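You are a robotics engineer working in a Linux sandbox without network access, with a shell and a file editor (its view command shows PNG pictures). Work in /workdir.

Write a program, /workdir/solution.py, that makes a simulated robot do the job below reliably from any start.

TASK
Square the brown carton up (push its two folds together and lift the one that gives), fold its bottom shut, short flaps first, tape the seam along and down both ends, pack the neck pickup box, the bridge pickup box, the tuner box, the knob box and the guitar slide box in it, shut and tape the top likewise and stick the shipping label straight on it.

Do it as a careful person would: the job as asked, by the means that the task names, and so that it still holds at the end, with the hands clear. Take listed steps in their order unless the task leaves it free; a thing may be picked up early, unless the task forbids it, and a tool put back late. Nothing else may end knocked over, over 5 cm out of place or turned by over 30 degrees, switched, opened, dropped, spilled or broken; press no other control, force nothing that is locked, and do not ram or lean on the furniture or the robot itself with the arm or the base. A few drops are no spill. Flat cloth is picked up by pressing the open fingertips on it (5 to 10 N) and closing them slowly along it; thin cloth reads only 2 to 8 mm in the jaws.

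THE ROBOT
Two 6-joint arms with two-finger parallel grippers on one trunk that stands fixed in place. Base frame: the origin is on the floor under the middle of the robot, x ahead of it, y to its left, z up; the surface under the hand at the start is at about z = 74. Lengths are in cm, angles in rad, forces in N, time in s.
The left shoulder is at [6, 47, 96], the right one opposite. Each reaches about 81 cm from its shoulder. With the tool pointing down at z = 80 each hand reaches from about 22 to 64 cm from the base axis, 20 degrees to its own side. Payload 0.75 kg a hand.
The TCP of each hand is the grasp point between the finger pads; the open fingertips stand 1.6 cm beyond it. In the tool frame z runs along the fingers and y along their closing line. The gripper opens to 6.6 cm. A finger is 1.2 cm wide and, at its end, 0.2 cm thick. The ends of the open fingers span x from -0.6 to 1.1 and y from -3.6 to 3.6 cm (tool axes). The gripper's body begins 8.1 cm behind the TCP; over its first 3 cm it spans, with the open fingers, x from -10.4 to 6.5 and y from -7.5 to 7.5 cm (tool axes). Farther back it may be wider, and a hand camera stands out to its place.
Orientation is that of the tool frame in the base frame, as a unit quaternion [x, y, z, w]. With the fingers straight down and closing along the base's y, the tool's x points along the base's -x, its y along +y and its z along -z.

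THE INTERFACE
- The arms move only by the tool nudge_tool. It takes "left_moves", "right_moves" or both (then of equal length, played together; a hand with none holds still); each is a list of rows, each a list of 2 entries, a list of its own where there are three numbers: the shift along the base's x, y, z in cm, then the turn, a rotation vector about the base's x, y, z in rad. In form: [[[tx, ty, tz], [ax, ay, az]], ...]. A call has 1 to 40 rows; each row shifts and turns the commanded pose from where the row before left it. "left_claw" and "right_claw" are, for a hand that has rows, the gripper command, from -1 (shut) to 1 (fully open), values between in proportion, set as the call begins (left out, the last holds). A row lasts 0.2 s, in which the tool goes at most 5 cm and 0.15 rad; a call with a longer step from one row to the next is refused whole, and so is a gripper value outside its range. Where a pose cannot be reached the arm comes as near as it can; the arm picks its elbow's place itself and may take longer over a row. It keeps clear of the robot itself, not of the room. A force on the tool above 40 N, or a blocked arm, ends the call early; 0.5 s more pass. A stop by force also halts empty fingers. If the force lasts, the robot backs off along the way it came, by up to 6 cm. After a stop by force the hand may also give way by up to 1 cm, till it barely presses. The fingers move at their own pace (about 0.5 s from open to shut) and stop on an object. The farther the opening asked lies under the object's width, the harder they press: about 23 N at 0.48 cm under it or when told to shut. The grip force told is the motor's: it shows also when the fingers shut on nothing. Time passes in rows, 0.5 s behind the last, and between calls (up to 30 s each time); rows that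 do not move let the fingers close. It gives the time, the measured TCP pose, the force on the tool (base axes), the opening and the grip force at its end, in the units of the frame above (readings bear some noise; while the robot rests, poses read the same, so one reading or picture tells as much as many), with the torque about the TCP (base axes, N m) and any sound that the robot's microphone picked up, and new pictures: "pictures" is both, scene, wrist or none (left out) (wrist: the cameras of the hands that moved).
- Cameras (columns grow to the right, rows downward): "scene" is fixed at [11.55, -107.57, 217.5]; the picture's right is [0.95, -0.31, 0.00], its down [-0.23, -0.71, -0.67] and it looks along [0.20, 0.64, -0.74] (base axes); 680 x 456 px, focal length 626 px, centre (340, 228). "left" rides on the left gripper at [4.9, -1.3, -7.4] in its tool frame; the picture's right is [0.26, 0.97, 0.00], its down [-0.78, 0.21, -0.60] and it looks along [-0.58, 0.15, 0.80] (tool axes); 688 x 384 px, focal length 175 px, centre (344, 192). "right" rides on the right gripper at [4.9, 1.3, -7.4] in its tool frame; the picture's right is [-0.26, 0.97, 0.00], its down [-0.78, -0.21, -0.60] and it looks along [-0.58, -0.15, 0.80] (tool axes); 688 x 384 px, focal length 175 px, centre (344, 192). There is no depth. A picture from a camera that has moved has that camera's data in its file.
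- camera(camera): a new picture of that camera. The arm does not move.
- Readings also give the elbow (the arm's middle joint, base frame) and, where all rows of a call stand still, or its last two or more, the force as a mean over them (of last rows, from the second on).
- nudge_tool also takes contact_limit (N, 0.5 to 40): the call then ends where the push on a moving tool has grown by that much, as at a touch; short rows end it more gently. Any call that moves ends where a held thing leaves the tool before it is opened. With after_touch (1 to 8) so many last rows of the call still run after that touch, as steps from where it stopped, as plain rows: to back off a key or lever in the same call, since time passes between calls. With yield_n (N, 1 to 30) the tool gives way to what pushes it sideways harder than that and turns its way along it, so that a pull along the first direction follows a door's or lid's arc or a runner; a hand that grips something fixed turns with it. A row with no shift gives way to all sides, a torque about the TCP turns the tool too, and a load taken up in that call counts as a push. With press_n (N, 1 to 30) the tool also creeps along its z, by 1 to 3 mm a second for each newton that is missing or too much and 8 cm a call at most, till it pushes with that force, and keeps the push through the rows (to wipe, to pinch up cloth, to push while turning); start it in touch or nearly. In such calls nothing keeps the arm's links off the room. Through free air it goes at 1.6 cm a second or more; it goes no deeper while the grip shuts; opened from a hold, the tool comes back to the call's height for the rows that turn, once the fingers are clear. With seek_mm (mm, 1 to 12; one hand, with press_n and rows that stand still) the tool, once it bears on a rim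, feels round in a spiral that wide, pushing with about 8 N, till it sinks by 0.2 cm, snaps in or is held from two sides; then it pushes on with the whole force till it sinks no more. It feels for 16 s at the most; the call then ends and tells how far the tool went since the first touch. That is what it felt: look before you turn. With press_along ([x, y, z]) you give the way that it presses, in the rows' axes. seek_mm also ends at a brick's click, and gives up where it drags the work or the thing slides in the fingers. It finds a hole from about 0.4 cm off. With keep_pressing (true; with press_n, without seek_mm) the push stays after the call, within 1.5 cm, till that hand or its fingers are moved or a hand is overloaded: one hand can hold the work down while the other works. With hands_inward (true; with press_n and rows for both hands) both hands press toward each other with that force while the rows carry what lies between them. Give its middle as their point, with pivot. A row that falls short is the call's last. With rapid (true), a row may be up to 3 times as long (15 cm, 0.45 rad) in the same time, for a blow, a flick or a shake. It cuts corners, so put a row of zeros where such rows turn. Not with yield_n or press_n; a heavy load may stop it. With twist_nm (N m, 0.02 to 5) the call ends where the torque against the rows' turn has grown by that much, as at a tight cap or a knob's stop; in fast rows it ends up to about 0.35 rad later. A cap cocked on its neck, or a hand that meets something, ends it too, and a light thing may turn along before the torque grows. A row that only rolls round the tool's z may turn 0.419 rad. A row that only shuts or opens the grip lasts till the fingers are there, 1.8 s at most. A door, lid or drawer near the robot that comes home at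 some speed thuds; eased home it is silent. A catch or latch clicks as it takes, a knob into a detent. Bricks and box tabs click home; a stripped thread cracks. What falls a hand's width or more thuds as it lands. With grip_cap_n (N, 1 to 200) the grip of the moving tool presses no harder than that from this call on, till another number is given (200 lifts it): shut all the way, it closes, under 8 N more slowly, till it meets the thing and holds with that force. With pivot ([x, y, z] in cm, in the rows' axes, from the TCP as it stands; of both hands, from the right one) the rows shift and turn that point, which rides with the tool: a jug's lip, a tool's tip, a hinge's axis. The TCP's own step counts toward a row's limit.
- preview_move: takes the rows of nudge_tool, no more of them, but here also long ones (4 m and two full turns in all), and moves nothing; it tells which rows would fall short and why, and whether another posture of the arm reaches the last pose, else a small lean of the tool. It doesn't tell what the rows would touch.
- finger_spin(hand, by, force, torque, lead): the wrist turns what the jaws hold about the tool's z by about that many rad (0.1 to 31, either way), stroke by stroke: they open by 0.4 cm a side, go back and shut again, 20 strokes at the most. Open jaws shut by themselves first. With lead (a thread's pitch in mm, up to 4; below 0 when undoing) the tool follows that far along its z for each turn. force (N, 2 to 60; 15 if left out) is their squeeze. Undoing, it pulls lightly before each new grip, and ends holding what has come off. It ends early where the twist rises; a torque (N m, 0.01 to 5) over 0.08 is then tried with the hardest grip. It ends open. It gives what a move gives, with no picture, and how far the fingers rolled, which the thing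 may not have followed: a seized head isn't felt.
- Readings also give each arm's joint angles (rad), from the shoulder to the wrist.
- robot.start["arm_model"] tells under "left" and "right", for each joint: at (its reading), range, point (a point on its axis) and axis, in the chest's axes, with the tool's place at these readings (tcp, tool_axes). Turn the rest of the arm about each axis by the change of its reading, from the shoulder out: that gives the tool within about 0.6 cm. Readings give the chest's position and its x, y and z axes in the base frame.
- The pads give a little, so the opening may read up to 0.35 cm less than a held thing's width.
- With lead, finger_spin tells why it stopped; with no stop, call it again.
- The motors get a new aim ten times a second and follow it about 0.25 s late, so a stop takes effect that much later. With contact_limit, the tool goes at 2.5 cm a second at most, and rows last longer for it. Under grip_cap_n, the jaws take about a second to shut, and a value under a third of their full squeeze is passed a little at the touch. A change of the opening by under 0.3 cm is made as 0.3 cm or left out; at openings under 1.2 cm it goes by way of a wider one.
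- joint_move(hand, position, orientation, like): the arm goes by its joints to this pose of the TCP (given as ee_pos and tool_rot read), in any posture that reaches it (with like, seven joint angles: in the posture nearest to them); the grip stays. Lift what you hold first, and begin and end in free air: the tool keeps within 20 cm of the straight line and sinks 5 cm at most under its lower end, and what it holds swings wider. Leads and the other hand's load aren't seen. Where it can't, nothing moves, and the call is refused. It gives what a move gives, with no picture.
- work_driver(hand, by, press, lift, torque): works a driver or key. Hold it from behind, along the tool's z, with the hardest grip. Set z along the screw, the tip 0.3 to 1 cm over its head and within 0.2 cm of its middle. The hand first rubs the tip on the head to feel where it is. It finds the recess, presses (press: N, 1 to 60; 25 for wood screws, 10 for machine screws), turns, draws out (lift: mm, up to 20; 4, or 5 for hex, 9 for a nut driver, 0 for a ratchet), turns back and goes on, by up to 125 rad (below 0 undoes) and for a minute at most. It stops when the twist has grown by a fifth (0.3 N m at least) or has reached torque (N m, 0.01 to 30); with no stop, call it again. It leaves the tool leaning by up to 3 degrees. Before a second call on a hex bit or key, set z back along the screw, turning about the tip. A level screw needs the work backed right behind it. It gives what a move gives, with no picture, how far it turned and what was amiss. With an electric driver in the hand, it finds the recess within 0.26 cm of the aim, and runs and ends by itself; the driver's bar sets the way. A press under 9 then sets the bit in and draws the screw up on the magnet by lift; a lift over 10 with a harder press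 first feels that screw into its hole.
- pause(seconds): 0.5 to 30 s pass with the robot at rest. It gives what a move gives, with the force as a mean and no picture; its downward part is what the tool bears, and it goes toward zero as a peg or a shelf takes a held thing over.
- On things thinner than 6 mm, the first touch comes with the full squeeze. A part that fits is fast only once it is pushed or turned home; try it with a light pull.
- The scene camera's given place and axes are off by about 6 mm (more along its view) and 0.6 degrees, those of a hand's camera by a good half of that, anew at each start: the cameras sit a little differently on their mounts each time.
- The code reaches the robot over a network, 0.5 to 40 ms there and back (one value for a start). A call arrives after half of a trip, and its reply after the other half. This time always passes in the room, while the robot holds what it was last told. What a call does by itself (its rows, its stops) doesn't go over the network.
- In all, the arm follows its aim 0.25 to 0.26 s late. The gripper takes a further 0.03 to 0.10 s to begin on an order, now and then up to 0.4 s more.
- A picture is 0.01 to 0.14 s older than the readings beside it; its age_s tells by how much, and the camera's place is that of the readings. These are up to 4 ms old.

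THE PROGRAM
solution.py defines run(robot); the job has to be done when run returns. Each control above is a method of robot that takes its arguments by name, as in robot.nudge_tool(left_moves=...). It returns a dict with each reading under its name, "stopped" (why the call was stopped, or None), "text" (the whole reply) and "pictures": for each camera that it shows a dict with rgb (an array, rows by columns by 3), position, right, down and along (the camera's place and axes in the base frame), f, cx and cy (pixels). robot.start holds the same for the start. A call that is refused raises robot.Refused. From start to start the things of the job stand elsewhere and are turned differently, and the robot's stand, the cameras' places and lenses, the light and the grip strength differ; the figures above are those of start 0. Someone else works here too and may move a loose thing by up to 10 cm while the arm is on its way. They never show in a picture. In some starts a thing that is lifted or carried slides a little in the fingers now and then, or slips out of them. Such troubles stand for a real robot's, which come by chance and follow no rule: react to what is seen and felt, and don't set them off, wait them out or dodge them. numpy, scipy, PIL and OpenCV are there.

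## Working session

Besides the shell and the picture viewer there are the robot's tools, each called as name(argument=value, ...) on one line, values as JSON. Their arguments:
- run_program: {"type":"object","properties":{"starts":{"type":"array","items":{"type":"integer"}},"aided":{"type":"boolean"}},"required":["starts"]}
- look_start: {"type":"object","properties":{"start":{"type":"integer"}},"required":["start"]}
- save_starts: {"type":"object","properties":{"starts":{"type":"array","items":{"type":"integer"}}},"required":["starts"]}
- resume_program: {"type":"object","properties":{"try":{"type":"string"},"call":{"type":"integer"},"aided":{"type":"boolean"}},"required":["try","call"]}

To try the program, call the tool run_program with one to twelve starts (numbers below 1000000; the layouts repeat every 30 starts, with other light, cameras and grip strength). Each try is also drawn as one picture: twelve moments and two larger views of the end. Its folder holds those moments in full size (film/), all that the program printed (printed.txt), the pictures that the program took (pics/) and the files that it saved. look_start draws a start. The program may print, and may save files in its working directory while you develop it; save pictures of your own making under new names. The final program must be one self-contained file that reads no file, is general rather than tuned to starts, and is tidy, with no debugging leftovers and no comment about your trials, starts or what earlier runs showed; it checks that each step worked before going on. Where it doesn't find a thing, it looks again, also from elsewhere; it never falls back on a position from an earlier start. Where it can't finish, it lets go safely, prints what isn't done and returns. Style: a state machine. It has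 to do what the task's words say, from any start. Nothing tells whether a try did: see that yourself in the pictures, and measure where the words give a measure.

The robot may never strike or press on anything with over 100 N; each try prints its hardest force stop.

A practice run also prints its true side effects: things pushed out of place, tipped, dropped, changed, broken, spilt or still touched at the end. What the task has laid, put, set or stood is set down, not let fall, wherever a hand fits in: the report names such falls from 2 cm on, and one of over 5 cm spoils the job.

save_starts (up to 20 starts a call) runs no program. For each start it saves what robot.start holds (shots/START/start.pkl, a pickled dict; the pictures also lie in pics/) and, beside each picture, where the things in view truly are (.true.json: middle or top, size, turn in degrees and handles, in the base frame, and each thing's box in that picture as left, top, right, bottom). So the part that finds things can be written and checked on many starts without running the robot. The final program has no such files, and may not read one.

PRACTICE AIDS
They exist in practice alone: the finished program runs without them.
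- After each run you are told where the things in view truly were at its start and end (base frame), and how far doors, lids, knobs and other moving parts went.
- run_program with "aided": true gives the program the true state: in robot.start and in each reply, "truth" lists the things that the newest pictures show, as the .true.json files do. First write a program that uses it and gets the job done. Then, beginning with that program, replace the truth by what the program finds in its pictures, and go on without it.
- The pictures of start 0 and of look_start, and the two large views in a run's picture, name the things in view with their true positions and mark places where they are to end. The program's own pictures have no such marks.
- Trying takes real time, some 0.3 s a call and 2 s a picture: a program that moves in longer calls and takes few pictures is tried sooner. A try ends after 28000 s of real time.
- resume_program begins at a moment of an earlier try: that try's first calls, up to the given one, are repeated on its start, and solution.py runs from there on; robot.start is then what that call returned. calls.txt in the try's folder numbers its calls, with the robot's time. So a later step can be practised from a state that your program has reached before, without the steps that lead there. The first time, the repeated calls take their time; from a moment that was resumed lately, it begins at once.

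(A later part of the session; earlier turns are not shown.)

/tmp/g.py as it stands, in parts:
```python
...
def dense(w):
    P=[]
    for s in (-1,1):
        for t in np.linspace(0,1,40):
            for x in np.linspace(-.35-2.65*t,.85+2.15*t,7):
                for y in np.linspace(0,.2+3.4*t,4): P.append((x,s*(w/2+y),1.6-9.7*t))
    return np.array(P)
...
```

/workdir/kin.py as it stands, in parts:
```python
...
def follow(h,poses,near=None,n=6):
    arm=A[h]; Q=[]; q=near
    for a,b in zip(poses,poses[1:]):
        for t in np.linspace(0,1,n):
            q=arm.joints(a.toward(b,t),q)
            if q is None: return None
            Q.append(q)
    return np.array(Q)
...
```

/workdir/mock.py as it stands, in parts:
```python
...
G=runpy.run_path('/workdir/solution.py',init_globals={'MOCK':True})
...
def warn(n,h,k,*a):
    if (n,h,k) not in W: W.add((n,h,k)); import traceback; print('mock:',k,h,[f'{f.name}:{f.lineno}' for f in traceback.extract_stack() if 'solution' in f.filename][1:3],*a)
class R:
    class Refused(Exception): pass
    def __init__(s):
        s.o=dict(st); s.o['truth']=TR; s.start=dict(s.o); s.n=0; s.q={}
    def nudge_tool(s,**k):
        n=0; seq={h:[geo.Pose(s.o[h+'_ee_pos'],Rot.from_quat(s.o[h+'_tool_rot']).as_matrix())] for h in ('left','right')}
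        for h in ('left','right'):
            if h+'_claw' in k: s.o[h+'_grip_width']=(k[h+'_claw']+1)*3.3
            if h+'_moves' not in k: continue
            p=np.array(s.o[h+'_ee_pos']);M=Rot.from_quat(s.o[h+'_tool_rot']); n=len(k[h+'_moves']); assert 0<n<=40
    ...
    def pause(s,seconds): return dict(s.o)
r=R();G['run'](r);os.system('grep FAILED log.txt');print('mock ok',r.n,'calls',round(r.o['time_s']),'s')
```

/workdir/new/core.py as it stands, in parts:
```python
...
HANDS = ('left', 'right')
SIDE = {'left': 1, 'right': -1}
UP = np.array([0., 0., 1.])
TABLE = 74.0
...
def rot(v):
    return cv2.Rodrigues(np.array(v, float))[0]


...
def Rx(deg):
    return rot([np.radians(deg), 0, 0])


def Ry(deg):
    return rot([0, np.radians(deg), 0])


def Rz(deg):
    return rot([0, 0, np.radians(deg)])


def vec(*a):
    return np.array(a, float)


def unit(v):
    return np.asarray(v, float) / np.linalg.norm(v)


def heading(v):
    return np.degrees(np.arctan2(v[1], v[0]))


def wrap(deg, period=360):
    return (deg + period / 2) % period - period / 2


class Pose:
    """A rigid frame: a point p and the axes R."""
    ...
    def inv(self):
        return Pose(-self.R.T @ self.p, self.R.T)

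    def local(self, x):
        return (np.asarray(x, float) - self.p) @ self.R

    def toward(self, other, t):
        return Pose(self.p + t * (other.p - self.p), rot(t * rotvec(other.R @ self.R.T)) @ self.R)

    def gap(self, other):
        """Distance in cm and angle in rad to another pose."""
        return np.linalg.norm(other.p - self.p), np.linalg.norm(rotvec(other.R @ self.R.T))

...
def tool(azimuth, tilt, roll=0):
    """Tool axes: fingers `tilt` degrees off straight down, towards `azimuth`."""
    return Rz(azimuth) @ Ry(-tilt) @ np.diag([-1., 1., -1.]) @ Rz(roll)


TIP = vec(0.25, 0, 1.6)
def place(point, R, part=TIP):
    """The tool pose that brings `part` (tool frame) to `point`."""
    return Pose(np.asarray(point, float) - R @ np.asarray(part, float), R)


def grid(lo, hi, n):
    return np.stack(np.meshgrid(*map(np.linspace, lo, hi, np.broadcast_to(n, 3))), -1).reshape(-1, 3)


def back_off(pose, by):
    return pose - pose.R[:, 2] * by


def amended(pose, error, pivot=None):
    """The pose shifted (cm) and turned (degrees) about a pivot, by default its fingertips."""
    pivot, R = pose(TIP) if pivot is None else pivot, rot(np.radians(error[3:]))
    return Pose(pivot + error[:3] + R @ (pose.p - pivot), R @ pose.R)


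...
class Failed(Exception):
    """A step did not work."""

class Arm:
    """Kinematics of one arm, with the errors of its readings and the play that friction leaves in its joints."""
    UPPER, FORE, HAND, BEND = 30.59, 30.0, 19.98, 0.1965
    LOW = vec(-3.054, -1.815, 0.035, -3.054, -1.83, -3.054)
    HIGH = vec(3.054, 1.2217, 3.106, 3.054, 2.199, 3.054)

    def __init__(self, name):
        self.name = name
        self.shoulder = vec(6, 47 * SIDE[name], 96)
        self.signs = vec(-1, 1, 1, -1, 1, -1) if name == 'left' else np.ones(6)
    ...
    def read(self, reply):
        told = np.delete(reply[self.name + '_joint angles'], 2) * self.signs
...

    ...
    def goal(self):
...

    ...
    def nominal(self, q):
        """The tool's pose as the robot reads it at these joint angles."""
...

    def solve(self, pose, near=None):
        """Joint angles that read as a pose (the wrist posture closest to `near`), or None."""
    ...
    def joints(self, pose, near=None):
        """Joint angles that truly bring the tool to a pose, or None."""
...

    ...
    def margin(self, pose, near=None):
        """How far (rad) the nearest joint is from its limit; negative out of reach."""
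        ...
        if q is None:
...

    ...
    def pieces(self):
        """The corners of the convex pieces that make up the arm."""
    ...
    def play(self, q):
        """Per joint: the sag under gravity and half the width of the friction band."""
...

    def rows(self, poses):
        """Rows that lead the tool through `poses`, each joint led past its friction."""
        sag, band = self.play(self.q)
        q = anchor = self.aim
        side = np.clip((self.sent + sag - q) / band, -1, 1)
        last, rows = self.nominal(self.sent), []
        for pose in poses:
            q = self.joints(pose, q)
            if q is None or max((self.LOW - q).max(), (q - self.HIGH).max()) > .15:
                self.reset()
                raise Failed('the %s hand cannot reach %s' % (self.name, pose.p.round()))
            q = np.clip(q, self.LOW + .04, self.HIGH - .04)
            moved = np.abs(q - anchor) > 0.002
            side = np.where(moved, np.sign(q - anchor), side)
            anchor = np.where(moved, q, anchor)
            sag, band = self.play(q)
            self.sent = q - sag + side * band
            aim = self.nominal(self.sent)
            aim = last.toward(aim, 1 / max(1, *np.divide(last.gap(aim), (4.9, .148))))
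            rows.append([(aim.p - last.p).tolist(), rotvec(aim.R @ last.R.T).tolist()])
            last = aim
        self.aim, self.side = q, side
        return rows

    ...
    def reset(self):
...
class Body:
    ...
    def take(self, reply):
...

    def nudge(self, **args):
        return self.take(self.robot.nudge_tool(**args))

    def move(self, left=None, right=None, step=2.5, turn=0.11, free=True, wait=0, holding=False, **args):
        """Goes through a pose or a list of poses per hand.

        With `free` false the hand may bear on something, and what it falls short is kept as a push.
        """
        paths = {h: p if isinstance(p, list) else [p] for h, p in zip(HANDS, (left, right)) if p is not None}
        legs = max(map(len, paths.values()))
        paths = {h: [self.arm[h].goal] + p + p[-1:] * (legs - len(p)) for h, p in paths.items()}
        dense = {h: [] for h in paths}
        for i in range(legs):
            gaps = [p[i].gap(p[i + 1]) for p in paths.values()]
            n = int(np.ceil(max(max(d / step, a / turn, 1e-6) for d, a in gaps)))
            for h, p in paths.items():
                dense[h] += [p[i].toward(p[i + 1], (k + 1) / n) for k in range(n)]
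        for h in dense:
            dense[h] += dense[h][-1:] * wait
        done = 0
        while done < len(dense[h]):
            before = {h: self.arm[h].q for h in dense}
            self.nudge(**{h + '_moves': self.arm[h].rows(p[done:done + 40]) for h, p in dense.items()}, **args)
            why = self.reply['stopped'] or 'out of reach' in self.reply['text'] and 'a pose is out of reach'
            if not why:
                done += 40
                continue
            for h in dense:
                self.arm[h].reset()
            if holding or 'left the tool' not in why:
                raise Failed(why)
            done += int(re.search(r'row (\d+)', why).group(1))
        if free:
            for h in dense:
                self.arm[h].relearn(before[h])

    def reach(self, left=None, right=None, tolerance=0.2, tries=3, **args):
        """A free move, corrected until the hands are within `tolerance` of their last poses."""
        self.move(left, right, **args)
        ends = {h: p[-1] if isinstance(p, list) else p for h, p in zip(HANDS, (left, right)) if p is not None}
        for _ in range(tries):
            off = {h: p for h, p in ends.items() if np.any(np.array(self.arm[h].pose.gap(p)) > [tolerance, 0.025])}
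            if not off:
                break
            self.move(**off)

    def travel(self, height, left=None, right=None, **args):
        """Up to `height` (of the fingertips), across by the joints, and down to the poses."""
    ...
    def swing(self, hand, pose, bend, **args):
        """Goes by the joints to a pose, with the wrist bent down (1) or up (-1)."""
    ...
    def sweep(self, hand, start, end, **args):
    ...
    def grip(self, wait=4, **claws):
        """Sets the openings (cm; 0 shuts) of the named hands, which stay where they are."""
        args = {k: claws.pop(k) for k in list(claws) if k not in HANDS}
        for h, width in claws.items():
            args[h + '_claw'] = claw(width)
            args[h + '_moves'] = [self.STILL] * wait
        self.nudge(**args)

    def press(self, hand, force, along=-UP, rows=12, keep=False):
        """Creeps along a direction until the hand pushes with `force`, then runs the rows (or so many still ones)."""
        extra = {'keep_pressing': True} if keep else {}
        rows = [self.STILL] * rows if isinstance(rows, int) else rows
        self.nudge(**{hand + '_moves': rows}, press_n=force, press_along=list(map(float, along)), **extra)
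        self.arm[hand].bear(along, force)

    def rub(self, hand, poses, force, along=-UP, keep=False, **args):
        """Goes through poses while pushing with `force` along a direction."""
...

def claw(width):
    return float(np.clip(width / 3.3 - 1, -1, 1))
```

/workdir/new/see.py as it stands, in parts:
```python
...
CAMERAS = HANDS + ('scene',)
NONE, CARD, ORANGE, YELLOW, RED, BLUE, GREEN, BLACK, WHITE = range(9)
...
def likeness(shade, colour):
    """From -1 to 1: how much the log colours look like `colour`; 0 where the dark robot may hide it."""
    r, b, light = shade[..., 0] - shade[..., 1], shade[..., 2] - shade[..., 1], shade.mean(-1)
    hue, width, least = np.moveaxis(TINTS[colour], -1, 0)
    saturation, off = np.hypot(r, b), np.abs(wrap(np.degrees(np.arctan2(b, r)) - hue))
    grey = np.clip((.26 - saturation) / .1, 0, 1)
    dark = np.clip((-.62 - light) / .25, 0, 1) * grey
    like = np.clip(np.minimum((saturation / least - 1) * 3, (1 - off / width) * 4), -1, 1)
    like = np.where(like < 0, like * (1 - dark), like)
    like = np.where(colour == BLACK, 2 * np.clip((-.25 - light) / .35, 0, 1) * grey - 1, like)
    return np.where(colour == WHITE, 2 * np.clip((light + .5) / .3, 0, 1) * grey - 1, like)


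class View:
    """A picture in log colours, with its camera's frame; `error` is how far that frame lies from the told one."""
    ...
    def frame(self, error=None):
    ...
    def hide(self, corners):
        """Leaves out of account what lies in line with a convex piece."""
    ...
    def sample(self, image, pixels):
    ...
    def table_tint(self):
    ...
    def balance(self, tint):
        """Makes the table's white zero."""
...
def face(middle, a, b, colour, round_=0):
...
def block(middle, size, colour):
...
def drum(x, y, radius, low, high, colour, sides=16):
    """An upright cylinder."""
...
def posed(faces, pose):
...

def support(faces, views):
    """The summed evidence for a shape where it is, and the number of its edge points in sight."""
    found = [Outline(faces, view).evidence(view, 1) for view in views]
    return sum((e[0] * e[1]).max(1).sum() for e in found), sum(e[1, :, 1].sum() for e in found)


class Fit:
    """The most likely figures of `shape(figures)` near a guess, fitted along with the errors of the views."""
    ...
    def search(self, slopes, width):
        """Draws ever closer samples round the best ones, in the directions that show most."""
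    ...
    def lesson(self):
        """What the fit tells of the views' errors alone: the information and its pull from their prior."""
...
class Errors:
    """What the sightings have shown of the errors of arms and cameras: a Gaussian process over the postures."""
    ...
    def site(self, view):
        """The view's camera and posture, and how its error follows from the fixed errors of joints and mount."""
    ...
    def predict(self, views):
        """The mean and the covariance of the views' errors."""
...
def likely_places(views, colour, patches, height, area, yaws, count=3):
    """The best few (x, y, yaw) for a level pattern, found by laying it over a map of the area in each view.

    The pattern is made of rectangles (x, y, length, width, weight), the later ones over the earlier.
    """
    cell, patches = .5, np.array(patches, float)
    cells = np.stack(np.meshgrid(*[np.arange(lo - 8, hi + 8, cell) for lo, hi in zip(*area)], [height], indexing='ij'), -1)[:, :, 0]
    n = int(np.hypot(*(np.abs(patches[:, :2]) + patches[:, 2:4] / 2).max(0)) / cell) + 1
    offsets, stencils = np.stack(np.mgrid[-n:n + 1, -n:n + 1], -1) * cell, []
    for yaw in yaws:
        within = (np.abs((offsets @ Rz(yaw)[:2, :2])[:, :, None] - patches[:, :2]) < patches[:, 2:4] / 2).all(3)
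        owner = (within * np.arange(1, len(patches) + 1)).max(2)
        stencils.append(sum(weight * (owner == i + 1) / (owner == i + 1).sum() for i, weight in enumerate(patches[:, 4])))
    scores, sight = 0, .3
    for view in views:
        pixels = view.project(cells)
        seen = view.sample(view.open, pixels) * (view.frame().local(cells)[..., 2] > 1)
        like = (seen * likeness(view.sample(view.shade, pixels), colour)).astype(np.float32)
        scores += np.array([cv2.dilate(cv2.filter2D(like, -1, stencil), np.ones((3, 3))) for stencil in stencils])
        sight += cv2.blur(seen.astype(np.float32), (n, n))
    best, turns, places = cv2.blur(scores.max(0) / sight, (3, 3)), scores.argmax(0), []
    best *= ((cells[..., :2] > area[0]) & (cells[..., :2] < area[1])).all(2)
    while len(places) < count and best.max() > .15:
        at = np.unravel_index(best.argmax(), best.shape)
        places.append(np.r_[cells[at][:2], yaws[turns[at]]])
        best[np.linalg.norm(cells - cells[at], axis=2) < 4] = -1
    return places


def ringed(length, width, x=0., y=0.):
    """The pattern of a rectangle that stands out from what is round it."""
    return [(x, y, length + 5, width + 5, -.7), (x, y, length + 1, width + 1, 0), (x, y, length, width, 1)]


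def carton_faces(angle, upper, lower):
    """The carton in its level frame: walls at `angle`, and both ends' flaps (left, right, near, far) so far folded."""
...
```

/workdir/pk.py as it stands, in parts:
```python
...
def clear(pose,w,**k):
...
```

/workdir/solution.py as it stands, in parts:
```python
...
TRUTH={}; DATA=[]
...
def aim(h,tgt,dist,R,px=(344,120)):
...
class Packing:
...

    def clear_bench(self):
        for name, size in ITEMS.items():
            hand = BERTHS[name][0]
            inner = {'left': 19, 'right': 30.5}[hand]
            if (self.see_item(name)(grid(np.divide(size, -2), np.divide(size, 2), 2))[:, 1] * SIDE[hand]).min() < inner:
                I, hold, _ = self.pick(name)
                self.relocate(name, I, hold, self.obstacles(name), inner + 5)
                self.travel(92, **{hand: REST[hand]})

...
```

View /workdir/pics/v.png

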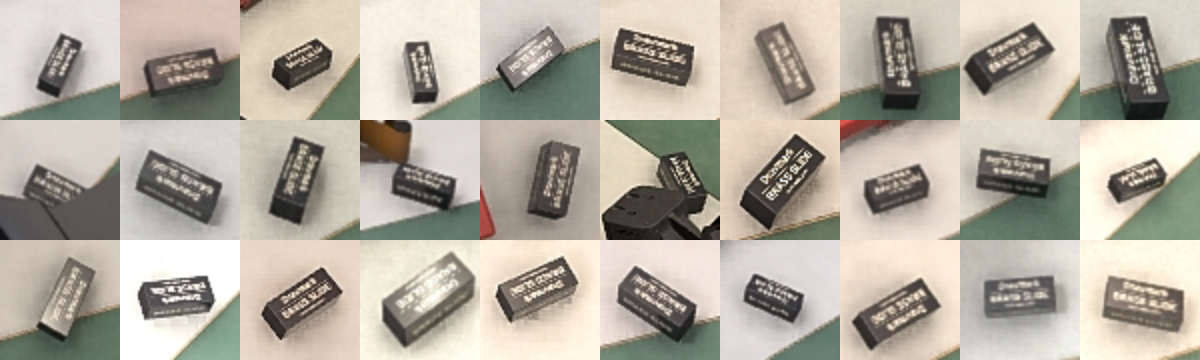

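```bash
cd /workdir && python3 - <<'EOF'
s=open('new/see.py').read()
s=s.replace("""        like = (seen * likeness(view.sample(view.shade, pixels), colour)).astype(np.float32)
""","""        like = (seen * (likeness(view.sample(view.shade, pixels), colour) + 1) / 2).astype(np.float32)
        like = cv2.morphologyEx(like, cv2.MORPH_CLOSE, np.ones((3, 3))) if colour == BLACK else np.maximum(0, 2 * like - 1)
        like += (1 - seen) * cv2.blur(like, (n, n)) / (cv2.blur(seen, (n, n)) + .05)
""").replace("cv2.blur(seen.astype(np.float32), (n, n))","cv2.blur(seen, (n, n))").replace("length + 5, width + 5, -.7","length + 5, width + 5, -1")
s=s.replace("grey = np.clip((.26 - saturation) / .1, 0, 1)","grey = np.clip((.26 - saturation) / .1, 0, 1) * np.clip((r + .16) / .07, 0, 1)")
open('new/see.py','w').write(s)
EOF
python3 t_h.py | cut -c1-100 | grep -v "^[0-9]* \[[^]]*\] | OK"; python3 t_f.py | cut -c1-200
```

```text
0 [56.1, -40.3] |  [ 26. -75.] m-0.2 q0.12/6 | OK [ 56. -41.] m5.0 q0.58/36 |  [ 52. -66.] m0.4 q0.2
4 [44.2, -43.6] |  [ 51. -62.] m0.1 q0.20/11 |  [ 24. -59.] m-0.4 q0.18/15 | OK [ 43. -43.] m5.1 q0.
6 [41.9, -28.6] |  [ 51. -71.] m0.7 q0.33/12 |  [ 51. -75.] m0.7 q0.31/13 |  [ 51. -67.] m-0.1 q0.16
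10 [43.3, -41.9] |  [ 28. -48.] m1.2 q0.44/13 |  [ 55. -47.] m-0.2 q0.16/12 |  [ 31. -48.] m-1.3 q0.
11 [52.8, -38.6] |  [ 59. -64.] m0.3 q0.29/14 | OK [ 53. -39.] m7.5 q0.63/43 |  [ 24. -55.] m1.5 q0.
15 [57.9, -41.3] |  [ 52. -25.] m0.7 q0.36/27 | OK [ 56. -43.] m0.9 q0.33/4 |  [ 43. -26.] m0.6 q0.2
20 [44.0, -37.3] |  [ 24. -69.] m0.7 q0.33/19 | OK [ 44. -37.] m1.2 q0.33/32 |  [ 24. -43.] m0.1 q0.
21 [60.7, -40.1] |  [ 27. -61.] m0.8 q0.29/13 | OK [ 61. -39.] m7.0 q0.62/41 |  [ 59. -75.] m0.3 q0.
24 [52.2, -35.2] |  [ 26. -70.] m0.3 q0.26/14 | OK [ 52. -34.] m7.0 q0.61/41 |  [ 55. -64.] m0.2 q0.
25 [51.6, -41.8] |  [ 55. -72.] m0.7 q0.33/12 |  [ 24. -75.] m-0.4 q0.16/13 | OK [ 51. -42.] m5.2 q0
0 1.5s flat q0.84/301 [-0.2 -0.5] -0.3 | neck q0.65/88 0.5 -1 | brid q0.70/94 0.8 -1 | tune q0.71/49 0.5 0 | knob q0.41/33 0.6 5 | guit q0.57/35 0.2 1 | ship q0.74/161 0.1 0 | red  q0.73/310 0.1 0
1 1.5s flat q0.84/244 [-0.7 -0.9] -0.3 | neck q0.56/88 1.1 -1 | brid q0.68/72 1.2 1 | tune q0.59/68 1.1 3 | knob q0.71/55 1.5 1 | guit q0.51/48 0.3 1 | ship q0.70/178 1.6 4 | red  q0.68/185 ?
2 1.5s flat q0.90/227 [-0.6 -0.6] -0.5 | neck q0.75/125 0.7 -1 | brid q0.74/76 0.9 -1 | tune q0.78/97 1.2 -0 | knob q0.69/43 0.9 -2 | guit q0.61/48 0.5 2 | ship q0.76/103 0.6 -2 | red  q0.55/221 ?
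3 1.5s flat q0.84/265 [-0.7 -0.8] -0.7 | neck q0.76/93 0.4 -1 | brid q0.67/40 0.5 -1 | tune q0.78/95 1.2 -0 | knob q0.70/74 0.9 1 | guit q0.61/42 0.3 -2 | ship q0.80/123 0.3 -1 | red  q0.71/267 ?
4 1.4s flat q0.90/245 [-0.7  0.7] -0.8 | neck q0.59/122 0.4 -3 | brid q0.73/47 0.1 -2 | tune q0.60/93 0.7 0 | knob q0.70/63 0.6 89 | guit q0.51/45 0.4 -1 | ship q0.75/156 0.5 -0 | red  q0.72/167 ?
5 1.5s flat q0.75/241 [-0.   1.3] 0.1 | neck q0.60/96 0.4 -1 | brid q0.78/64 0.5 -1 | tune q0.80/121 0.5 1 | knob q0.73/67 1.0 1 | guit q0.66/41 0.4 0 | ship q0.82/150 0.5 0 | red  q0.67/328 0.5 0
6 1.4s flat q0.92/235 [0.3 0.1] -0.2 | neck q0.68/89 0.8 1 | brid q0.73/82 0.8 2 | tune q0.87/77 0.4 -1 | knob q0.66/33 0.5 -87 | guit q0.26/8 44.7 -68 | ship q0.77/200 0.8 -0 | red  q0.69/263 0.3 0
7 1.4s flat q0.89/267 [-0.2 -0.2] -0.4 | neck q0.67/125 0.6 -1 | brid q0.70/72 0.8 0 | tune q0.78/39 0.8 -0 | knob q0.75/54 0.7 -1 | guit q0.50/44 0.3 -3 | ship q0.74/169 0.6 -1 | red  q0.69/225 ?
8 1.4s flat q0.70/246 [-0.2  1. ] -1.8 | neck q0.80/94 0.1 0 | brid q0.74/99 0.5 -2 | tune q0.79/91 0.8 1 | knob q0.62/56 1.6 88 | guit q0.61/53 0.0 1 | ship q0.73/199 0.3 0 | red  q0.66/178 ?
9 1.4s flat q0.90/286 [-0.8 -0.2] -0.2 | neck q0.65/94 1.0 -2 | brid q0.81/121 0.6 -1 | tune q0.76/82 0.7 -2 | knob q0.69/27 0.1 -3 | guit q0.56/84 0.1 -0 | ship q0.72/190 0.7 -1 | red  q0.65/256 ?
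10 1.3s flat q0.88/209 [-0.9 -0.3] -0.7 | neck q0.86/69 0.8 -1 | brid q0.63/42 0.3 -2 | tune q0.68/77 1.4 -1 | knob q0.79/67 1.3 -1 | guit q0.35/10 16.4 20 | ship q0.77/199 0.6 -1 | red  q0.65/284 0.5
11 1.4s flat q0.83/300 [ 0.1 -0.2] -0.7 | neck q0.66/93 0.4 -0 | brid q0.74/67 0.5 -1 | tune q0.61/58 1.1 -2 | knob q0.47/33 0.9 -90 | guit q0.63/43 0.4 -1 | ship q0.75/173 0.2 -1 | red  q0.69/240 ?
12 1.4s flat q0.87/280 [-0.3  0.3] 0.2 | neck q0.70/107 0.2 -0 | brid q0.76/60 0.5 -0 | tune q0.54/20 3.4 -89 | knob q0.65/28 0.7 -84 | guit q0.54/50 0.0 0 | ship q0.72/165 0.5 2 | red  q0.10/202 15.2
13 1.3s flat q0.88/274 [-0.  -0.6] -0.4 | neck q0.76/117 0.9 0 | brid q0.72/53 0.2 -3 | tune q0.76/53 0.6 0 | knob q0.65/38 1.0 -89 | guit q0.54/31 0.5 5 | ship q0.74/161 0.3 -0 | red  q0.64/164 ?
14 1.4s flat q0.87/327 [ 0.5 -0.6] 0.1 | neck q0.65/105 0.4 0 | brid q0.64/104 0.4 1 | tune q0.71/81 0.7 1 | knob q0.66/56 0.2 -0 | guit q0.59/68 0.7 -1 | ship q0.73/225 0.3 -0 | red  q0.72/276 ?
15 1.3s flat q0.80/313 [-1.6 -1.1] -0.1 | neck q0.67/94 1.2 -0 | brid q0.53/44 1.4 0 | tune q0.62/97 1.1 0 | knob q0.73/75 0.9 -0 | guit q0.33/4 0.2 -4 | ship q0.68/120 1.0 -2 | red  q0.14/166 ?
16 1.3s flat q0.87/306 [0.6 0.6] -1.1 | neck q0.77/62 0.3 -1 | brid q0.83/76 0.6 -1 | tune q0.78/42 0.6 -1 | knob q0.71/58 0.3 3 | guit q0.56/43 0.8 1 | ship q0.62/137 0.2 -1 | red  q0.68/273 ?
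17 1.3s flat q0.88/245 [-0.8 -0.6] -0.5 | neck q0.77/66 1.1 -1 | brid q0.75/33 0.3 -1 | tune q0.65/86 0.9 -0 | knob q0.58/44 0.5 -3 | guit q0.59/38 0.1 1 | ship q0.76/151 0.5 -1 | red  q0.69/190 ?
18 1.3s flat q0.84/157 [0.2 1.6] -0.1 | neck q0.75/65 0.1 0 | brid q0.66/96 0.4 -0 | tune q0.78/75 0.7 1 | knob q0.64/77 0.7 0 | guit q0.35/68 0.9 -0 | ship q0.74/194 0.4 0 | red  q0.30/41 11.4 -91
19 1.3s flat q0.84/233 [-0.1  0.6] 0.4 | neck q0.71/69 0.2 -1 | brid q0.74/106 0.7 -2 | tune q0.77/95 0.5 -0 | knob q0.23/7 0.2 -17 | guit q0.48/32 0.2 1 | ship q0.75/139 0.1 -1 | red  q0.73/190 ?
20 1.3s flat q0.75/260 [0.2 0.1] -0.3 | neck q0.75/30 0.2 -1 | brid q0.42/88 0.9 -3 | tune q0.73/68 0.8 -2 | knob q0.73/39 1.2 -4 | guit q0.32/19 36.2 44 | ship q0.75/182 0.7 -1 | red  q0.69/258 0.3 0
21 1.3s flat q0.86/280 [0. 1.] 0.3 | neck q0.65/129 0.1 1 | brid q0.80/96 0.2 -1 | tune q0.75/82 0.4 1 | knob q0.75/55 0.7 -88 | guit q0.61/40 0.4 1 | ship q0.77/175 0.3 2 | red  q0.65/255 0.6 1
22 1.3s flat q0.89/201 [0.6 0.1] -0.5 | neck q0.59/80 0.3 -1 | brid q0.72/81 0.4 -1 | tune q0.72/89 0.5 -1 | knob q0.76/47 0.8 -0 | guit q0.65/71 0.7 1 | ship q0.76/179 0.2 0 | red  q0.69/223 0.3 -0
23 1.3s flat q0.90/313 [-0. -0.] 0.7 | neck q0.71/96 0.6 0 | brid q0.74/102 0.5 -1 | tune q0.74/69 0.7 2 | knob q0.39/55 1.1 -8 | guit q0.61/63 0.6 1 | ship q0.67/178 0.7 -1 | red  q0.64/332 0.7 1
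24 1.3s flat q0.87/290 [-0.1  0.9] -0.5 | neck q0.55/65 0.5 -1 | brid q0.55/107 0.4 0 | tune q0.75/90 0.3 -1 | knob q0.73/70 0.6 -0 | guit q0.61/41 0.2 0 | ship q0.73/196 0.3 2 | red  q0.70/280 0.5 1
25 1.3s flat q0.88/270 [-0.5 -0.7] -0.2 | neck q0.72/126 0.6 -1 | brid q0.80/64 0.8 -0 | tune q0.68/81 1.2 -1 | knob q0.73/44 0.5 2 | guit q0.53/39 0.2 -1 | ship q0.72/173 0.4 0 | red  q0.68/243 ?
26 1.3s flat q0.80/267 [-0.2  1.5] -0.3 | neck q0.73/90 0.2 -1 | brid q0.75/76 0.4 -1 | tune q0.73/110 0.2 0 | knob q0.66/56 0.3 -89 | guit q0.60/30 0.6 1 | ship q0.74/90 0.4 -1 | red  q0.68/287 1.3 -
27 1.4s flat q0.92/253 [-0.4 -0.4] -1.1 | neck q0.70/82 0.8 -1 | brid q0.77/89 1.0 -1 | tune q0.72/64 1.1 -1 | knob q0.77/56 0.5 -4 | guit q0.64/36 0.7 0 | ship q0.77/179 0.3 -2 | red  q0.10/231 12.6 
28 1.3s flat q0.88/314 [0.1 0.3] -0.6 | neck q0.72/94 0.2 -0 | brid q0.72/77 0.5 -1 | tune q0.60/68 0.8 -0 | knob q0.75/61 0.8 -1 | guit q0.63/75 0.2 0 | ship q0.71/158 0.2 -1 | red  q0.68/319 0.2 0
29 1.4s flat q0.90/301 [-0.4 -0.2] 0.4 | neck q0.41/97 0.5 -1 | brid q0.76/66 0.7 -1 | tune q0.59/52 0.7 0 | knob q0.73/42 0.7 -88 | guit q0.60/40 0.3 -0 | ship q0.70/176 0.5 -0 | red  q0.72/226 ?
```

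```bash
cd /workdir && python3 - <<'EOF'
s=open('new/core.py').read()
a=s.index('    def nudge(self'); b=s.index('    def move(self')
s=s[:a]+'''    def nudge(self, **args):
        """One call of the tool; raises Failed where it was cut short."""
        self.take(self.robot.nudge_tool(**args))
        why = self.reply['stopped'] or 'out of reach' in self.reply['text'] and 'a pose is out of reach'
        if why:
            for h in HANDS:
                if h + '_moves' in args:
                    self.arm[h].reset()
            raise (Slipped if 'left the tool' in why else Failed)(why)

'''+s[b:]
a=s.index("            self.nudge(**{h + '_moves': self.arm[h].rows"); b=s.index('        if free:')
s=s[:a]+'''            try:
                self.nudge(**{h + '_moves': self.arm[h].rows(p[done:done + 40]) for h, p in dense.items()}, **args)
                done += 40
            except Slipped as why:
                if holding:
                    raise
                done += int(re.search(r'row (\\d+)', str(why)).group(1))
'''+s[b:]
s=s.replace('''class Arm:
''','''class Slipped(Failed):
    """What the fingers were shut on has left them."""


class Arm:
''',1)
s=s.replace("                self.reset()\n                raise Failed('the %s hand cannot reach %s' % (self.name","                raise Failed('the %s hand cannot reach %s' % (self.name")
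s=s.replace('''        """Rows that lead the tool through `poses`, each joint led past its friction."""
        sag, band = self.play(self.q)
        q = anchor = self.aim
        side = np.clip((self.sent + sag - q) / band, -1, 1)
        last, rows = self.nominal(self.sent), []
        for pose in poses:
            q = self.joints(pose, q)
            if q is None or max((self.LOW - q).max(), (q - self.HIGH).max()) > .15:
                raise Failed('the %s hand cannot reach %s' % (self.name, pose.p.round()))
            q = np.clip(q, self.LOW + .04, self.HIGH - .04)
''','''        """Rows that lead the tool through the postures, each joint led past its friction."""
        sag, band = self.play(self.q)
        anchor = self.aim
        side = np.clip((self.sent + sag - anchor) / band, -1, 1)
        last, rows = self.nominal(self.sent), []
        for q in postures:
''').replace('''    def rows(self, poses):''','''    def follow(self, poses):
        """The postures that take the tool through the poses."""
        postures = [self.aim]
        for pose in poses:
            q = self.joints(pose, postures[-1])
            if q is None or max((self.LOW - q).max(), (q - self.HIGH).max()) > .15:
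                raise Failed('the %s hand cannot reach %s' % (self.name, pose.p.round()))
            postures.append(np.clip(q, self.LOW + .04, self.HIGH - .04))
        return postures[1:]

    def rows(self, postures):''')
s=s.replace("            dense[h] += dense[h][-1:] * wait\n","            dense[h] = self.arm[h].follow(dense[h] + dense[h][-1:] * wait)\n")
s=s.replace('''            self.move(**off)
''','''            self.move(**off, holding=args.get('holding', False))
''')
s=s.replace('''        self.nudge(**args)

    def press''','''        self.nudge(**args)

    def clamp(self, hand, least, most, what):
        """Shuts a hand on a thing that is between so many cm wide."""
        self.grip(**{hand: 0}, wait=6)
        if not least < self.arm[hand].width < most:
            raise Failed('the %s hand did not get the %s' % (hand, what))

    def press''')
s=s.replace('''    def press(self, hand, force, along=-UP, rows=12, keep=False):
        """Creeps along a direction until the hand pushes with `force`, then runs the rows (or so many still ones)."""
        extra = {'keep_pressing': True} if keep else {}
        rows = [self.STILL] * rows if isinstance(rows, int) else rows
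        self.nudge(**{hand + '_moves': rows}, press_n''','''    def press(self, hand, force, along=-UP, rows=12, keep=False):
        """Creeps along a direction until the hand pushes with `force`; with `keep` it goes on pushing."""
        extra = {'keep_pressing': True} if keep else {}
        self.nudge(**{hand + '_moves': [self.STILL] * rows}, press_n''')
s=s.replace('''

def claw(width):''','''
    def feel(self, hand, part=TIP):
        """Touches what lies under a fingertip; gives the height above the table at which it is felt."""
        self.press(hand, 5)
        return self.arm[hand].pose(part)[2] - TABLE


def claw(width):''')
open('new/core.py','w').write(s)
EOF
cat > new/things.py <<'EOF'


# ---------------------------------------------------------------- the things

LONG, WIDE, DEEP, FLAP = 22.6, 16.6, 10.1, 8.0
ON_SKIRT, ON_BOTTOM = DEEP / 2 + FLAP + .05, DEEP / 2 + .2
LEFT_HALF, RIGHT_HALF, BOTH_HALVES = ((24, 0), (74, 68)), ((26, -76), (74, 0)), ((20, -30), (70, 45))


def level_pose(x, y, yaw, height=0.):
    return Pose((x, y, TABLE + height), Rz(yaw))


def figures_of(pose):
    return vec(pose.p[0], pose.p[1], pose.yaw)


def tube_faces(f):
    """The lying carton, by the (x, y, yaw) of its lowest wall and the angle of its walls."""
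    s, c = np.sin(np.radians(f[3])), np.cos(np.radians(f[3]))
    middle = Pose((8.15 * c, 0, 8.15 * s + .15 * c + .15), [[0, -1, 0], [0, 0, -1], [1, 0, 0]])
    return posed(carton_faces(f[3], (0,) * 4, (0,) * 4), level_pose(*f[:3]) @ middle)


class Thing:
    """Something that lies level on the table: how it looks, how it is searched for, and where it was last seen."""

    def __init__(self, name, faces, height, solids, colour, pattern, top, area, yaws, leeway):
        self.name, self.faces, self.height, self.solids = name, faces, height, solids
        self.search = colour, pattern, TABLE + top, area, np.arange(*yaws)
        self.spread, self.pose = (1.3, 1.3, leeway), None

    def shape(self, figures):
        return posed(self.faces, level_pose(*figures, self.height))

    def guesses(self, views):
        return likely_places(views, *self.search) + ([figures_of(self.pose)] if self.pose else [])

    def boxes(self):
        return [(self.pose @ Pose(middle), size) for middle, size in self.solids] if self.pose else []


class Item(Thing):
    """A box to pack. `berth` tells what it lies on, and the (y, lean) where it goes down and where it ends."""

    def __init__(self, name, colour, size, hand, berth):
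        super().__init__(name, block((0, 0, 0), size, colour), size[2] / 2, [((0, 0, 0), size)], colour, ringed(*size[:2]),
                         .7 * size[2], LEFT_HALF if hand == 'left' else RIGHT_HALF, (0, 180, 15), 22)
        self.size, self.hand, self.berth = size, hand, berth

    def guesses(self, views):
        guesses = super().guesses(views)
        return guesses + [g + (0, 0, 90) for g in guesses if self.size[0] - self.size[1] < 1]

    def corners(self, pose, n=2):
        return pose(grid(np.divide(self.size, -2), np.divide(self.size, 2), n))


def the_flat():
    return Thing('flat carton', posed(tube_faces((0, 0, 0, 2)), Pose(-TABLE * UP)), 0, [((8, 0, 0), (38, 26, 3))],
                 CARD, ringed(38, 26, 8), .6, BOTH_HALVES, (-140, -39, 5), 4)


def the_gun():
    faces = np.vstack([block((-8.95, -1.8, .1), (12.7, 2.1, 2.9), RED), drum(3.5, .72, 5.45, -2.35, 2.55, ORANGE),
                       face((3.5, .72, 2.6), (3.8, 0, 0), (0, 3.8, 0), RED, 1), drum(13.9, -5, 1.3, -2.35, 2.5, ORANGE, 8)])
    return Thing('tape gun', faces, 2.9, [((6.7, 0, 0), (17.4, 12.5, 5.8)), ((-9, -1.8, 0), (12.7, 2.4, 3.6))],
                 RED, [(-3, 0, 30, 14, -1), (-9, -1.8, 12, 3, .55), (3.5, .7, 6, 6, .45)], 5, RIGHT_HALF, (-180, 180, 10), 7)


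def the_label():
    faces = np.vstack([block((0, 2.6, -3.8), (12, 11.8, 7.4), BLACK), face((0, 0, 0), (3.8, 0, 0), (0, 5.7, 0), WHITE)])
    return Thing('shipping label', faces, 7.5, [((0, 2.6, -3.75), (12, 11.8, 7.5)), ((0, 0, -.5), (7.6, 11.4, 1))],
                 BLACK, [(0, 2.6, 17, 17, -.2), (0, 2.6, 12, 11.8, 1), (0, 0, 7.6, 11.4, -.8)], 7.5, ((35, 15), (74, 66)),
                 (-135, -44, 15), 14)


def the_items():
    return [Item('neck pickup box', BLUE, (8.5, 5, 3.6), 'left', (0, (-1, 6), (-3.5, 10))),
            Item('bridge pickup box', RED, (8.5, 5, 3.6), 'left', (0, (3.5, 0), (-1.5, 7))),
            Item('tuner box', GREEN, (9, 5.2, 3.4), 'left', (0, (5.3, -5), (4.8, -3))),
            Item('knob box', YELLOW, (5.5, 5, 2.6), 'left', (3.5, (4, 0), (4, 0))),
            Item('guitar slide box', BLACK, (7.2, 3, 3), 'right', (3.6, (-2, 0), (-2, 0)))]


class Carton:
    """The upright carton: its level frame (y along its length), its walls' angle, and the flaps above and below."""

    def __init__(self, frame, upper, lower):
        self.frame, self.angle, self.upper, self.lower = frame, 90., vec(*upper), vec(*lower)

    @property
    def on_skirt(self):
        return self.lower.max() < 45

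    def figures(self):
        return np.r_[figures_of(self.frame), self.frame.p[2], self.angle, self.upper, self.lower]

    def spread(self, loose, flaps):
        """How far the figures may be off: the place by `loose` cm, the upper flaps by `flaps` degrees."""
        return np.r_[loose, loose, 3.5 * loose, .1, 2.5 * self.on_skirt, np.broadcast_to(flaps, 4), [3 * self.on_skirt] * 4]

    @staticmethod
    def shape(f):
        return posed(carton_faces(f[4], f[5:9], f[9:13]), Pose((f[0], f[1], f[3]), Rz(f[2])))

    def adopt(self, f):
        self.frame, self.angle, self.upper = Pose((f[0], f[1], self.frame.p[2]), Rz(f[2])), f[4], f[5:9].copy()


def hand_points(width):
    """Points on the outside of a hand, in the tool frame."""
    fingers = [(.25 + x * (.6 + 2.4 * t), s * (width / 2 + .2 + 3.4 * t), 1.6 - 9.7 * t)
               for t in np.linspace(0, 1, 14) for x in (-1, 0, 1) for s in (-1, 1)]
    return np.vstack([fingers, grid((-2.5, -7.5, -11), (2.5, 7.5, -8.1), 5), grid((-10.4, -2.5, -14), (7, 2.5, -8), 5)])


def clearance(points, boxes):
    """The least distance of the points from any of the boxes (frame, size)."""
    outs = [np.abs(frame.local(points)) - np.divide(size, 2) for frame, size in boxes]
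    return min([(np.linalg.norm(np.maximum(out, 0), axis=1) + np.minimum(out.max(1), 0)).min() for out in outs], default=99.)
EOF
cat > new/eyes.py <<'EOF'


REST = {'left': place((36, 36, 102), tool(-25, 10)), 'right': place((34, -62, 100), tool(-28, 10))}
VANTAGES = [{'left': REST['left'], 'right': place((38, -24, 102), tool(25, 10))},
            {'left': place((48, 22, 98), tool(-30, 15)), 'right': place((46, -50, 98), tool(0, 15))},
            {'left': place((44, 58, 98), tool(15, 15)), 'right': place((44, -10, 100), tool(45, 15))}]


class Eyes(Body):
    """The robot with its cameras, and what it has seen."""

    def __init__(self, robot):
        super().__init__(robot)
        self.errors, self.tints = Errors(self.arm), {}
        self.flat, self.gun, self.label, self.items, self.carton = the_flat(), the_gun(), the_label(), the_items(), None

    def look(self, *cameras, loaded=()):
        """New views, with the arms left out of them. A `loaded` hand bears on something, which bends its arm."""
        views = []
        for camera in cameras or CAMERAS:
            view = View(self.robot.camera(camera=camera)['pictures'][camera], camera, self.arm)
            view.site, view.unrest = self.errors.site(view), 3.5 if camera in loaded else 1
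            view.error = self.errors.predict([view])[0]
            for arm in self.arm.values():
                for piece in arm.pieces() if arm is not view.arm else ():
                    view.hide(piece)
            if camera not in self.tints:
                self.tints[camera] = view.table_tint()
            view.balance(self.tints[camera])
            views.append(view)
        return views

    def best_fit(self, shape, guesses, spread, views):
        """The best of the fits from several guesses, or None where none of them is borne out."""
        fits = [Fit(shape, guess, spread, views, self.errors) for guess in guesses]
        return max((fit for fit in fits if fit.merit > 3 and fit.quality > .36), key=lambda fit: fit.merit, default=None)

    def learn(self, fit):
        """Corrects the arms and cameras by a clear sighting."""
        if fit.quality > .48:
            self.errors.learn(fit.views, *fit.lesson())
        for view in fit.views:
            view.error = self.errors.predict([view])[0]

    def pick_out(self, thing, views):
        """Finds a thing anywhere in the views; gives its pose, or None."""
        fit = self.best_fit(thing.shape, thing.guesses(views), thing.spread, views)
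        if fit:
            self.learn(fit)
            thing.pose = level_pose(*fit.figures, thing.height)
            return thing.pose

    def spot(self, thing, *cameras):
        """Where a thing is now, seen from where the hands are."""
        if not self.pick_out(thing, self.look(*cameras)):
            raise Failed('the %s is not to be seen' % thing.name)
        return thing.pose

    def rest(self, *hands):
        """Takes hands up and out of the way."""
        hands = hands or HANDS
        for h in hands:
            if self.arm[h].aim[4] < 0:
                self.swing(h, REST[h], 1)
        self.travel(95, **{h: REST[h] for h in hands})

    def find(self, thing, *hands):
        """Looks for a thing from where the hands are, then from other places with the free `hands`."""
        for vantage in [None] + VANTAGES:
            if vantage:
                self.travel(95, **{h: vantage[h] for h in hands})
            if self.pick_out(thing, self.look('scene', *hands)):
                return thing.pose
        raise Failed('the %s is not to be found' % thing.name)

    def close_on(self, thing, hover, *hands):
        """Has the hands `hover` at a thing, and again if it turns out to have moved; gives its pose."""
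        for _ in range(4):
            expected = thing.pose
            hover(expected)
            shift, turn = self.spot(thing, 'scene', *hands).gap(expected)
            if shift < 1.5 and abs(wrap(np.degrees(turn), 180)) < 10:
                return thing.pose
        raise Failed('the %s keeps moving' % thing.name)

    def see_tube(self, *angles, loaded=()):
        """The angle of the lying carton's walls, looked for near the given ones."""
        fit = self.best_fit(tube_faces, [np.r_[figures_of(self.flat.pose), a] for a in angles], (1, 1, 3, 9), self.look(loaded=loaded))
        if not fit:
            raise Failed('the carton is not lying as it should')
        self.learn(fit)
        self.flat.pose = level_pose(*fit.figures[:3])
        return fit.figures[3]

    def see_carton(self, *cameras, flaps=None, loaded=(), survey=False):
        """The frame of the upright carton, whose upper `flaps` are about as given. A `survey` tries all their angles."""
        carton, views = self.carton, self.look(*cameras, loaded=loaded)
        if flaps is not None:
            carton.upper = vec(*flaps)
        guess, spread = carton.figures(), carton.spread(1.3, 9)
        fit = self.best_fit(carton.shape, [guess], spread, views)
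        if not fit or fit.quality < .5:
            places = likely_places(views, CARD, ringed(WIDE, LONG), carton.frame.p[2] + 3, BOTH_HALVES, np.arange(-60, 61, 15), 2)
            places += [guess[:3] + (0, 0, turn) for turn in (-20, -10, 0, 10, 20)]
            fit = self.best_fit(carton.shape, [np.r_[p, guess[3:]] for p in places], carton.spread(2, 14), views)
        if fit and (survey or fit.quality < .5):
            fit = self.best_fit(carton.shape, [self.scan_flaps(fit)], carton.spread(.5, 5), views)
        if not fit:
            raise Failed('the carton is not to be seen')
        self.learn(fit)
        carton.adopt(fit.figures)
        return carton.frame

    def scan_flaps(self, fit):
        """The figures of a fit, with each upper flap at the angle that the views bear out best."""
        fit.apply()
        figures = fit.figures.copy()
        for k in (7, 8, 5, 6):
            def merit(angle):
                evidence, count = support(Carton.shape(np.r_[figures[:k], angle, figures[k + 1:]]), fit.views, 3)
                return evidence - .45 * count - 4 * (angle != figures[k])
            figures[k] = max([figures[k], *range(-60, 96, 7)], key=merit)
        return figures

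    def obstacles(self, *others):
        """The boxes that hold everything on the table but the `others`."""
        boxes = [box for thing in [self.flat, self.gun, self.label] + self.items if thing not in others for box in thing.boxes()]
        return boxes + ([(self.carton.frame, (29, 33, 22))] if self.carton else [])
EOF
sed -i 's/^def support(faces, views):/def support(faces, views, reach=1):/; s/found = \[Outline(faces, view).evidence(view, 1) for view in views\]/found = [Outline(faces, view).evidence(view, reach) for view in views]/; s/sum(e\[1, :, 1\].sum() for e in found)/sum(e[1, :, reach].sum() for e in found)/' new/see.py
cat > new/handle.py <<'EOF'


# ---------------------------------------------------------------- moving the gun and the boxes

PARK = Pose((52, -64, TABLE + 2.9), Rz(-50))
PITCH = 8


def gun_hold(tilt, roll=0):
    """The hand on the handle of the lying gun, in the gun's frame."""
    return Pose((-4.7, -1.78, -.5), tool(0, tilt, roll))


class Handling(Eyes):
    """Picks things up and sets them down. `load` is how to set down what the hands hold."""
    load = grasp = None

    def take_gun(self, tilts, roll, bound_for):
        """Grips the gun with that one of the `tilts` which leaves the arm freest here and where the gun is bound for."""
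        def ease(tilt):
            holds = [pose @ gun_hold(tilt, roll) + UP * z for pose in (self.gun.pose, bound_for) for z in (0, 10)]
            return min(.3, *[min(self.right.margin(p), self.right.solve(p)[4]) if self.right.solve(p) is not None else -1 for p in holds])

        def hover(pose):
            self.grasp = gun_hold(max(tilts, key=ease), roll)
            self.travel(87, right=pose @ self.grasp + UP * 4.5, right_claw=claw(5.4))
        self.find(self.gun, 'right')
        hold = self.close_on(self.gun, hover, 'right') @ self.grasp
        self.reach(right=[hold + UP * 3.5, hold], step=1)
        self.clamp('right', 1.5, 3, self.gun.name)
        self.load = lambda: self.lay_gun(PARK)
        self.move(right=[hold + UP * 2, hold + UP * 7], step=1.5, holding=True)

    def lay_gun(self, spot):
        hold = spot @ self.grasp
        self.travel(84, right=hold + UP * 2, holding=True)
        self.press('right', 5, rows=16)
        self.grip(right=5.4)
        self.load, self.gun.pose = None, spot
        self.move(right=self.right.goal + UP * 7)

    def move_gun(self, spot):
        self.take_gun((35, 28, 42, 20, 50, 12), 0, spot)
        self.lay_gun(spot)
        shift, turn = self.spot(self.gun, 'scene', 'right').gap(spot)
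        self.rest('right')
        if shift > 3 or turn > .25:
            raise Failed('the tape gun is not where it should lie')

    def plan_grasp(self, item):
        """The plainest grasp of a box that is in reach and clear of the rest: the tool pose in the box's frame."""
        arm, (length, width, height), obstacles = self.arm[item.hand], item.size, self.obstacles(item)
        points, out = hand_points(min(6.6, width + 2)), heading(item.pose.p - arm.shoulder)
        least, best = np.inf, None
        for turn, along, pitch, lean in product((0, 180), np.linspace(-1, 1, 5) * (length / 2 - 1.9), (8, 2, 14, -4, 20, 32, 45), range(-24, 25, 6)):
            twist = abs(wrap(item.pose.yaw + turn - out))
            cost = twist / 60 + along ** 2 / 2 + ((pitch - PITCH) / 6) ** 2 + (lean / 8) ** 2
            if twist > 115 or cost > least:
                continue
            grasp = Pose(R=Rz(turn)) @ Pose((along, 0, height / 2 - .1 - abs(lean) / 40 - abs(pitch - PITCH) / 50), Rx(lean) @ tool(0, pitch))
            hold = item.pose @ grasp
            if min(arm.margin(hold), arm.margin(hold + UP * 4), arm.margin(back_off(hold, 8))) < .08:
                continue
            cost += 30 * max(0, 1.4 - clearance(np.vstack([back_off(hold, by)(points) for by in (0, 2, 4)]), obstacles)) ** 2
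            if cost < least:
                least, best = cost, grasp
        if not best:
            raise Failed('the %s is out of reach' % item.name)
        return best

    def pick(self, item):
        """Takes a box off the table."""
        hand, width = item.hand, item.size[1]

        def hover(pose):
            self.grasp = self.plan_grasp(item)
            self.travel(87, **{hand: back_off(pose @ self.grasp, 8), hand + '_claw': claw(width + 2)})
            self.reach(**{hand: back_off(pose @ self.grasp, 4.2)}, step=1.5)
            self.grasp = pose @ self.grasp
        self.find(item, hand)
        self.close_on(item, hover, hand)
        hold = item.pose @ self.plan_grasp(item)
        if hold.gap(self.grasp)[1] > .3:
            self.move(**{hand: [back_off(self.arm[hand].goal, 2), back_off(hold, 6)]})
        self.reach(**{hand: back_off(hold, 3.5)}, step=1.5)
        self.move(**{hand: hold}, step=1)
        self.clamp(hand, width - .7, width + .7, item.name)
        self.grasp, origin = item.pose.inv() @ hold, item.pose
        self.load = lambda: self.set_down(item, origin)
        self.move(**{hand: [hold + UP * 1.5, back_off(hold, 6)]}, holding=True)

    def set_down(self, item, spot):
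        hand, end = item.hand, spot @ self.grasp
        self.travel(86 if spot.gap(item.pose)[0] < 20 else 90, **{hand: end + UP * 4}, holding=True)
        self.move(**{hand: end + UP * .8}, holding=True)
        self.press(hand, 5, rows=6)
        self.grip(**{hand: item.size[1] + 1.6})
        self.load, item.pose = None, spot
        self.move(**{hand: [back_off(end, 4), back_off(end, 6) + UP * 5]})

    def free_spot(self, item, inner):
        """The nearest free spot for the held box that is in easy reach and `inner` cm or more to its hand's side."""
        arm, side, obstacles = self.arm[item.hand], SIDE[item.hand], self.obstacles(item)
        points, view = hand_points(min(6.6, item.size[1] + 2)), self.look('scene')[0]
        least, best = np.inf, None
        for x, y, turn in grid((36, inner, -60), (60, 56, 60), 13):
            p = vec(x, y * side, item.pose.p[2])
            spot = Pose(p, Rz(heading(p - arm.shoulder) + turn + 180 * (abs(heading(self.grasp.R[:, 0])) < 90)))
            cost = np.linalg.norm(p - item.pose.p) / 10 + (turn / 40) ** 2 + max(0, np.linalg.norm((p - arm.shoulder)[:2]) - 53)
            if cost > least or (item.corners(spot)[:, 1] * side).min() < inner or arm.margin(spot @ self.grasp + UP * 4) < .08:
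                continue
            swept = np.vstack([back_off(spot @ self.grasp, by)(points) for by in (0, 4)])
            cost += 10 * max(0, 3 - clearance(item.corners(spot, 4), obstacles)) + 30 * max(0, 1.4 - clearance(swept, obstacles))
            cost += (view.at(item.corners(spot, 4) * (1, 1, 0) + TABLE * UP).mean(1) < -1.1).sum() / 4
            if cost < least:
                least, best = cost, spot
        if not best:
            raise Failed('there is no room for the %s' % item.name)
        return best

    def move_aside(self, item, inner):
        self.pick(item)
        self.set_down(item, self.free_spot(item, inner))
        self.spot(item, 'scene', item.hand)
        self.rest(item.hand)
EOF
cat > new/square.py <<'EOF'


# ---------------------------------------------------------------- squaring the carton and standing it up

BENCH, MIDDLE = level_pose(50.5, 2, -90), level_pose(42, 0, 0)
FLAT_MIDDLE = Pose((8, 0, 0))
OUTER = {'left': vec(.25, 3.3, 1.6), 'right': vec(.25, -3.3, 1.6)}


def on_fold(hand, out, v, w):
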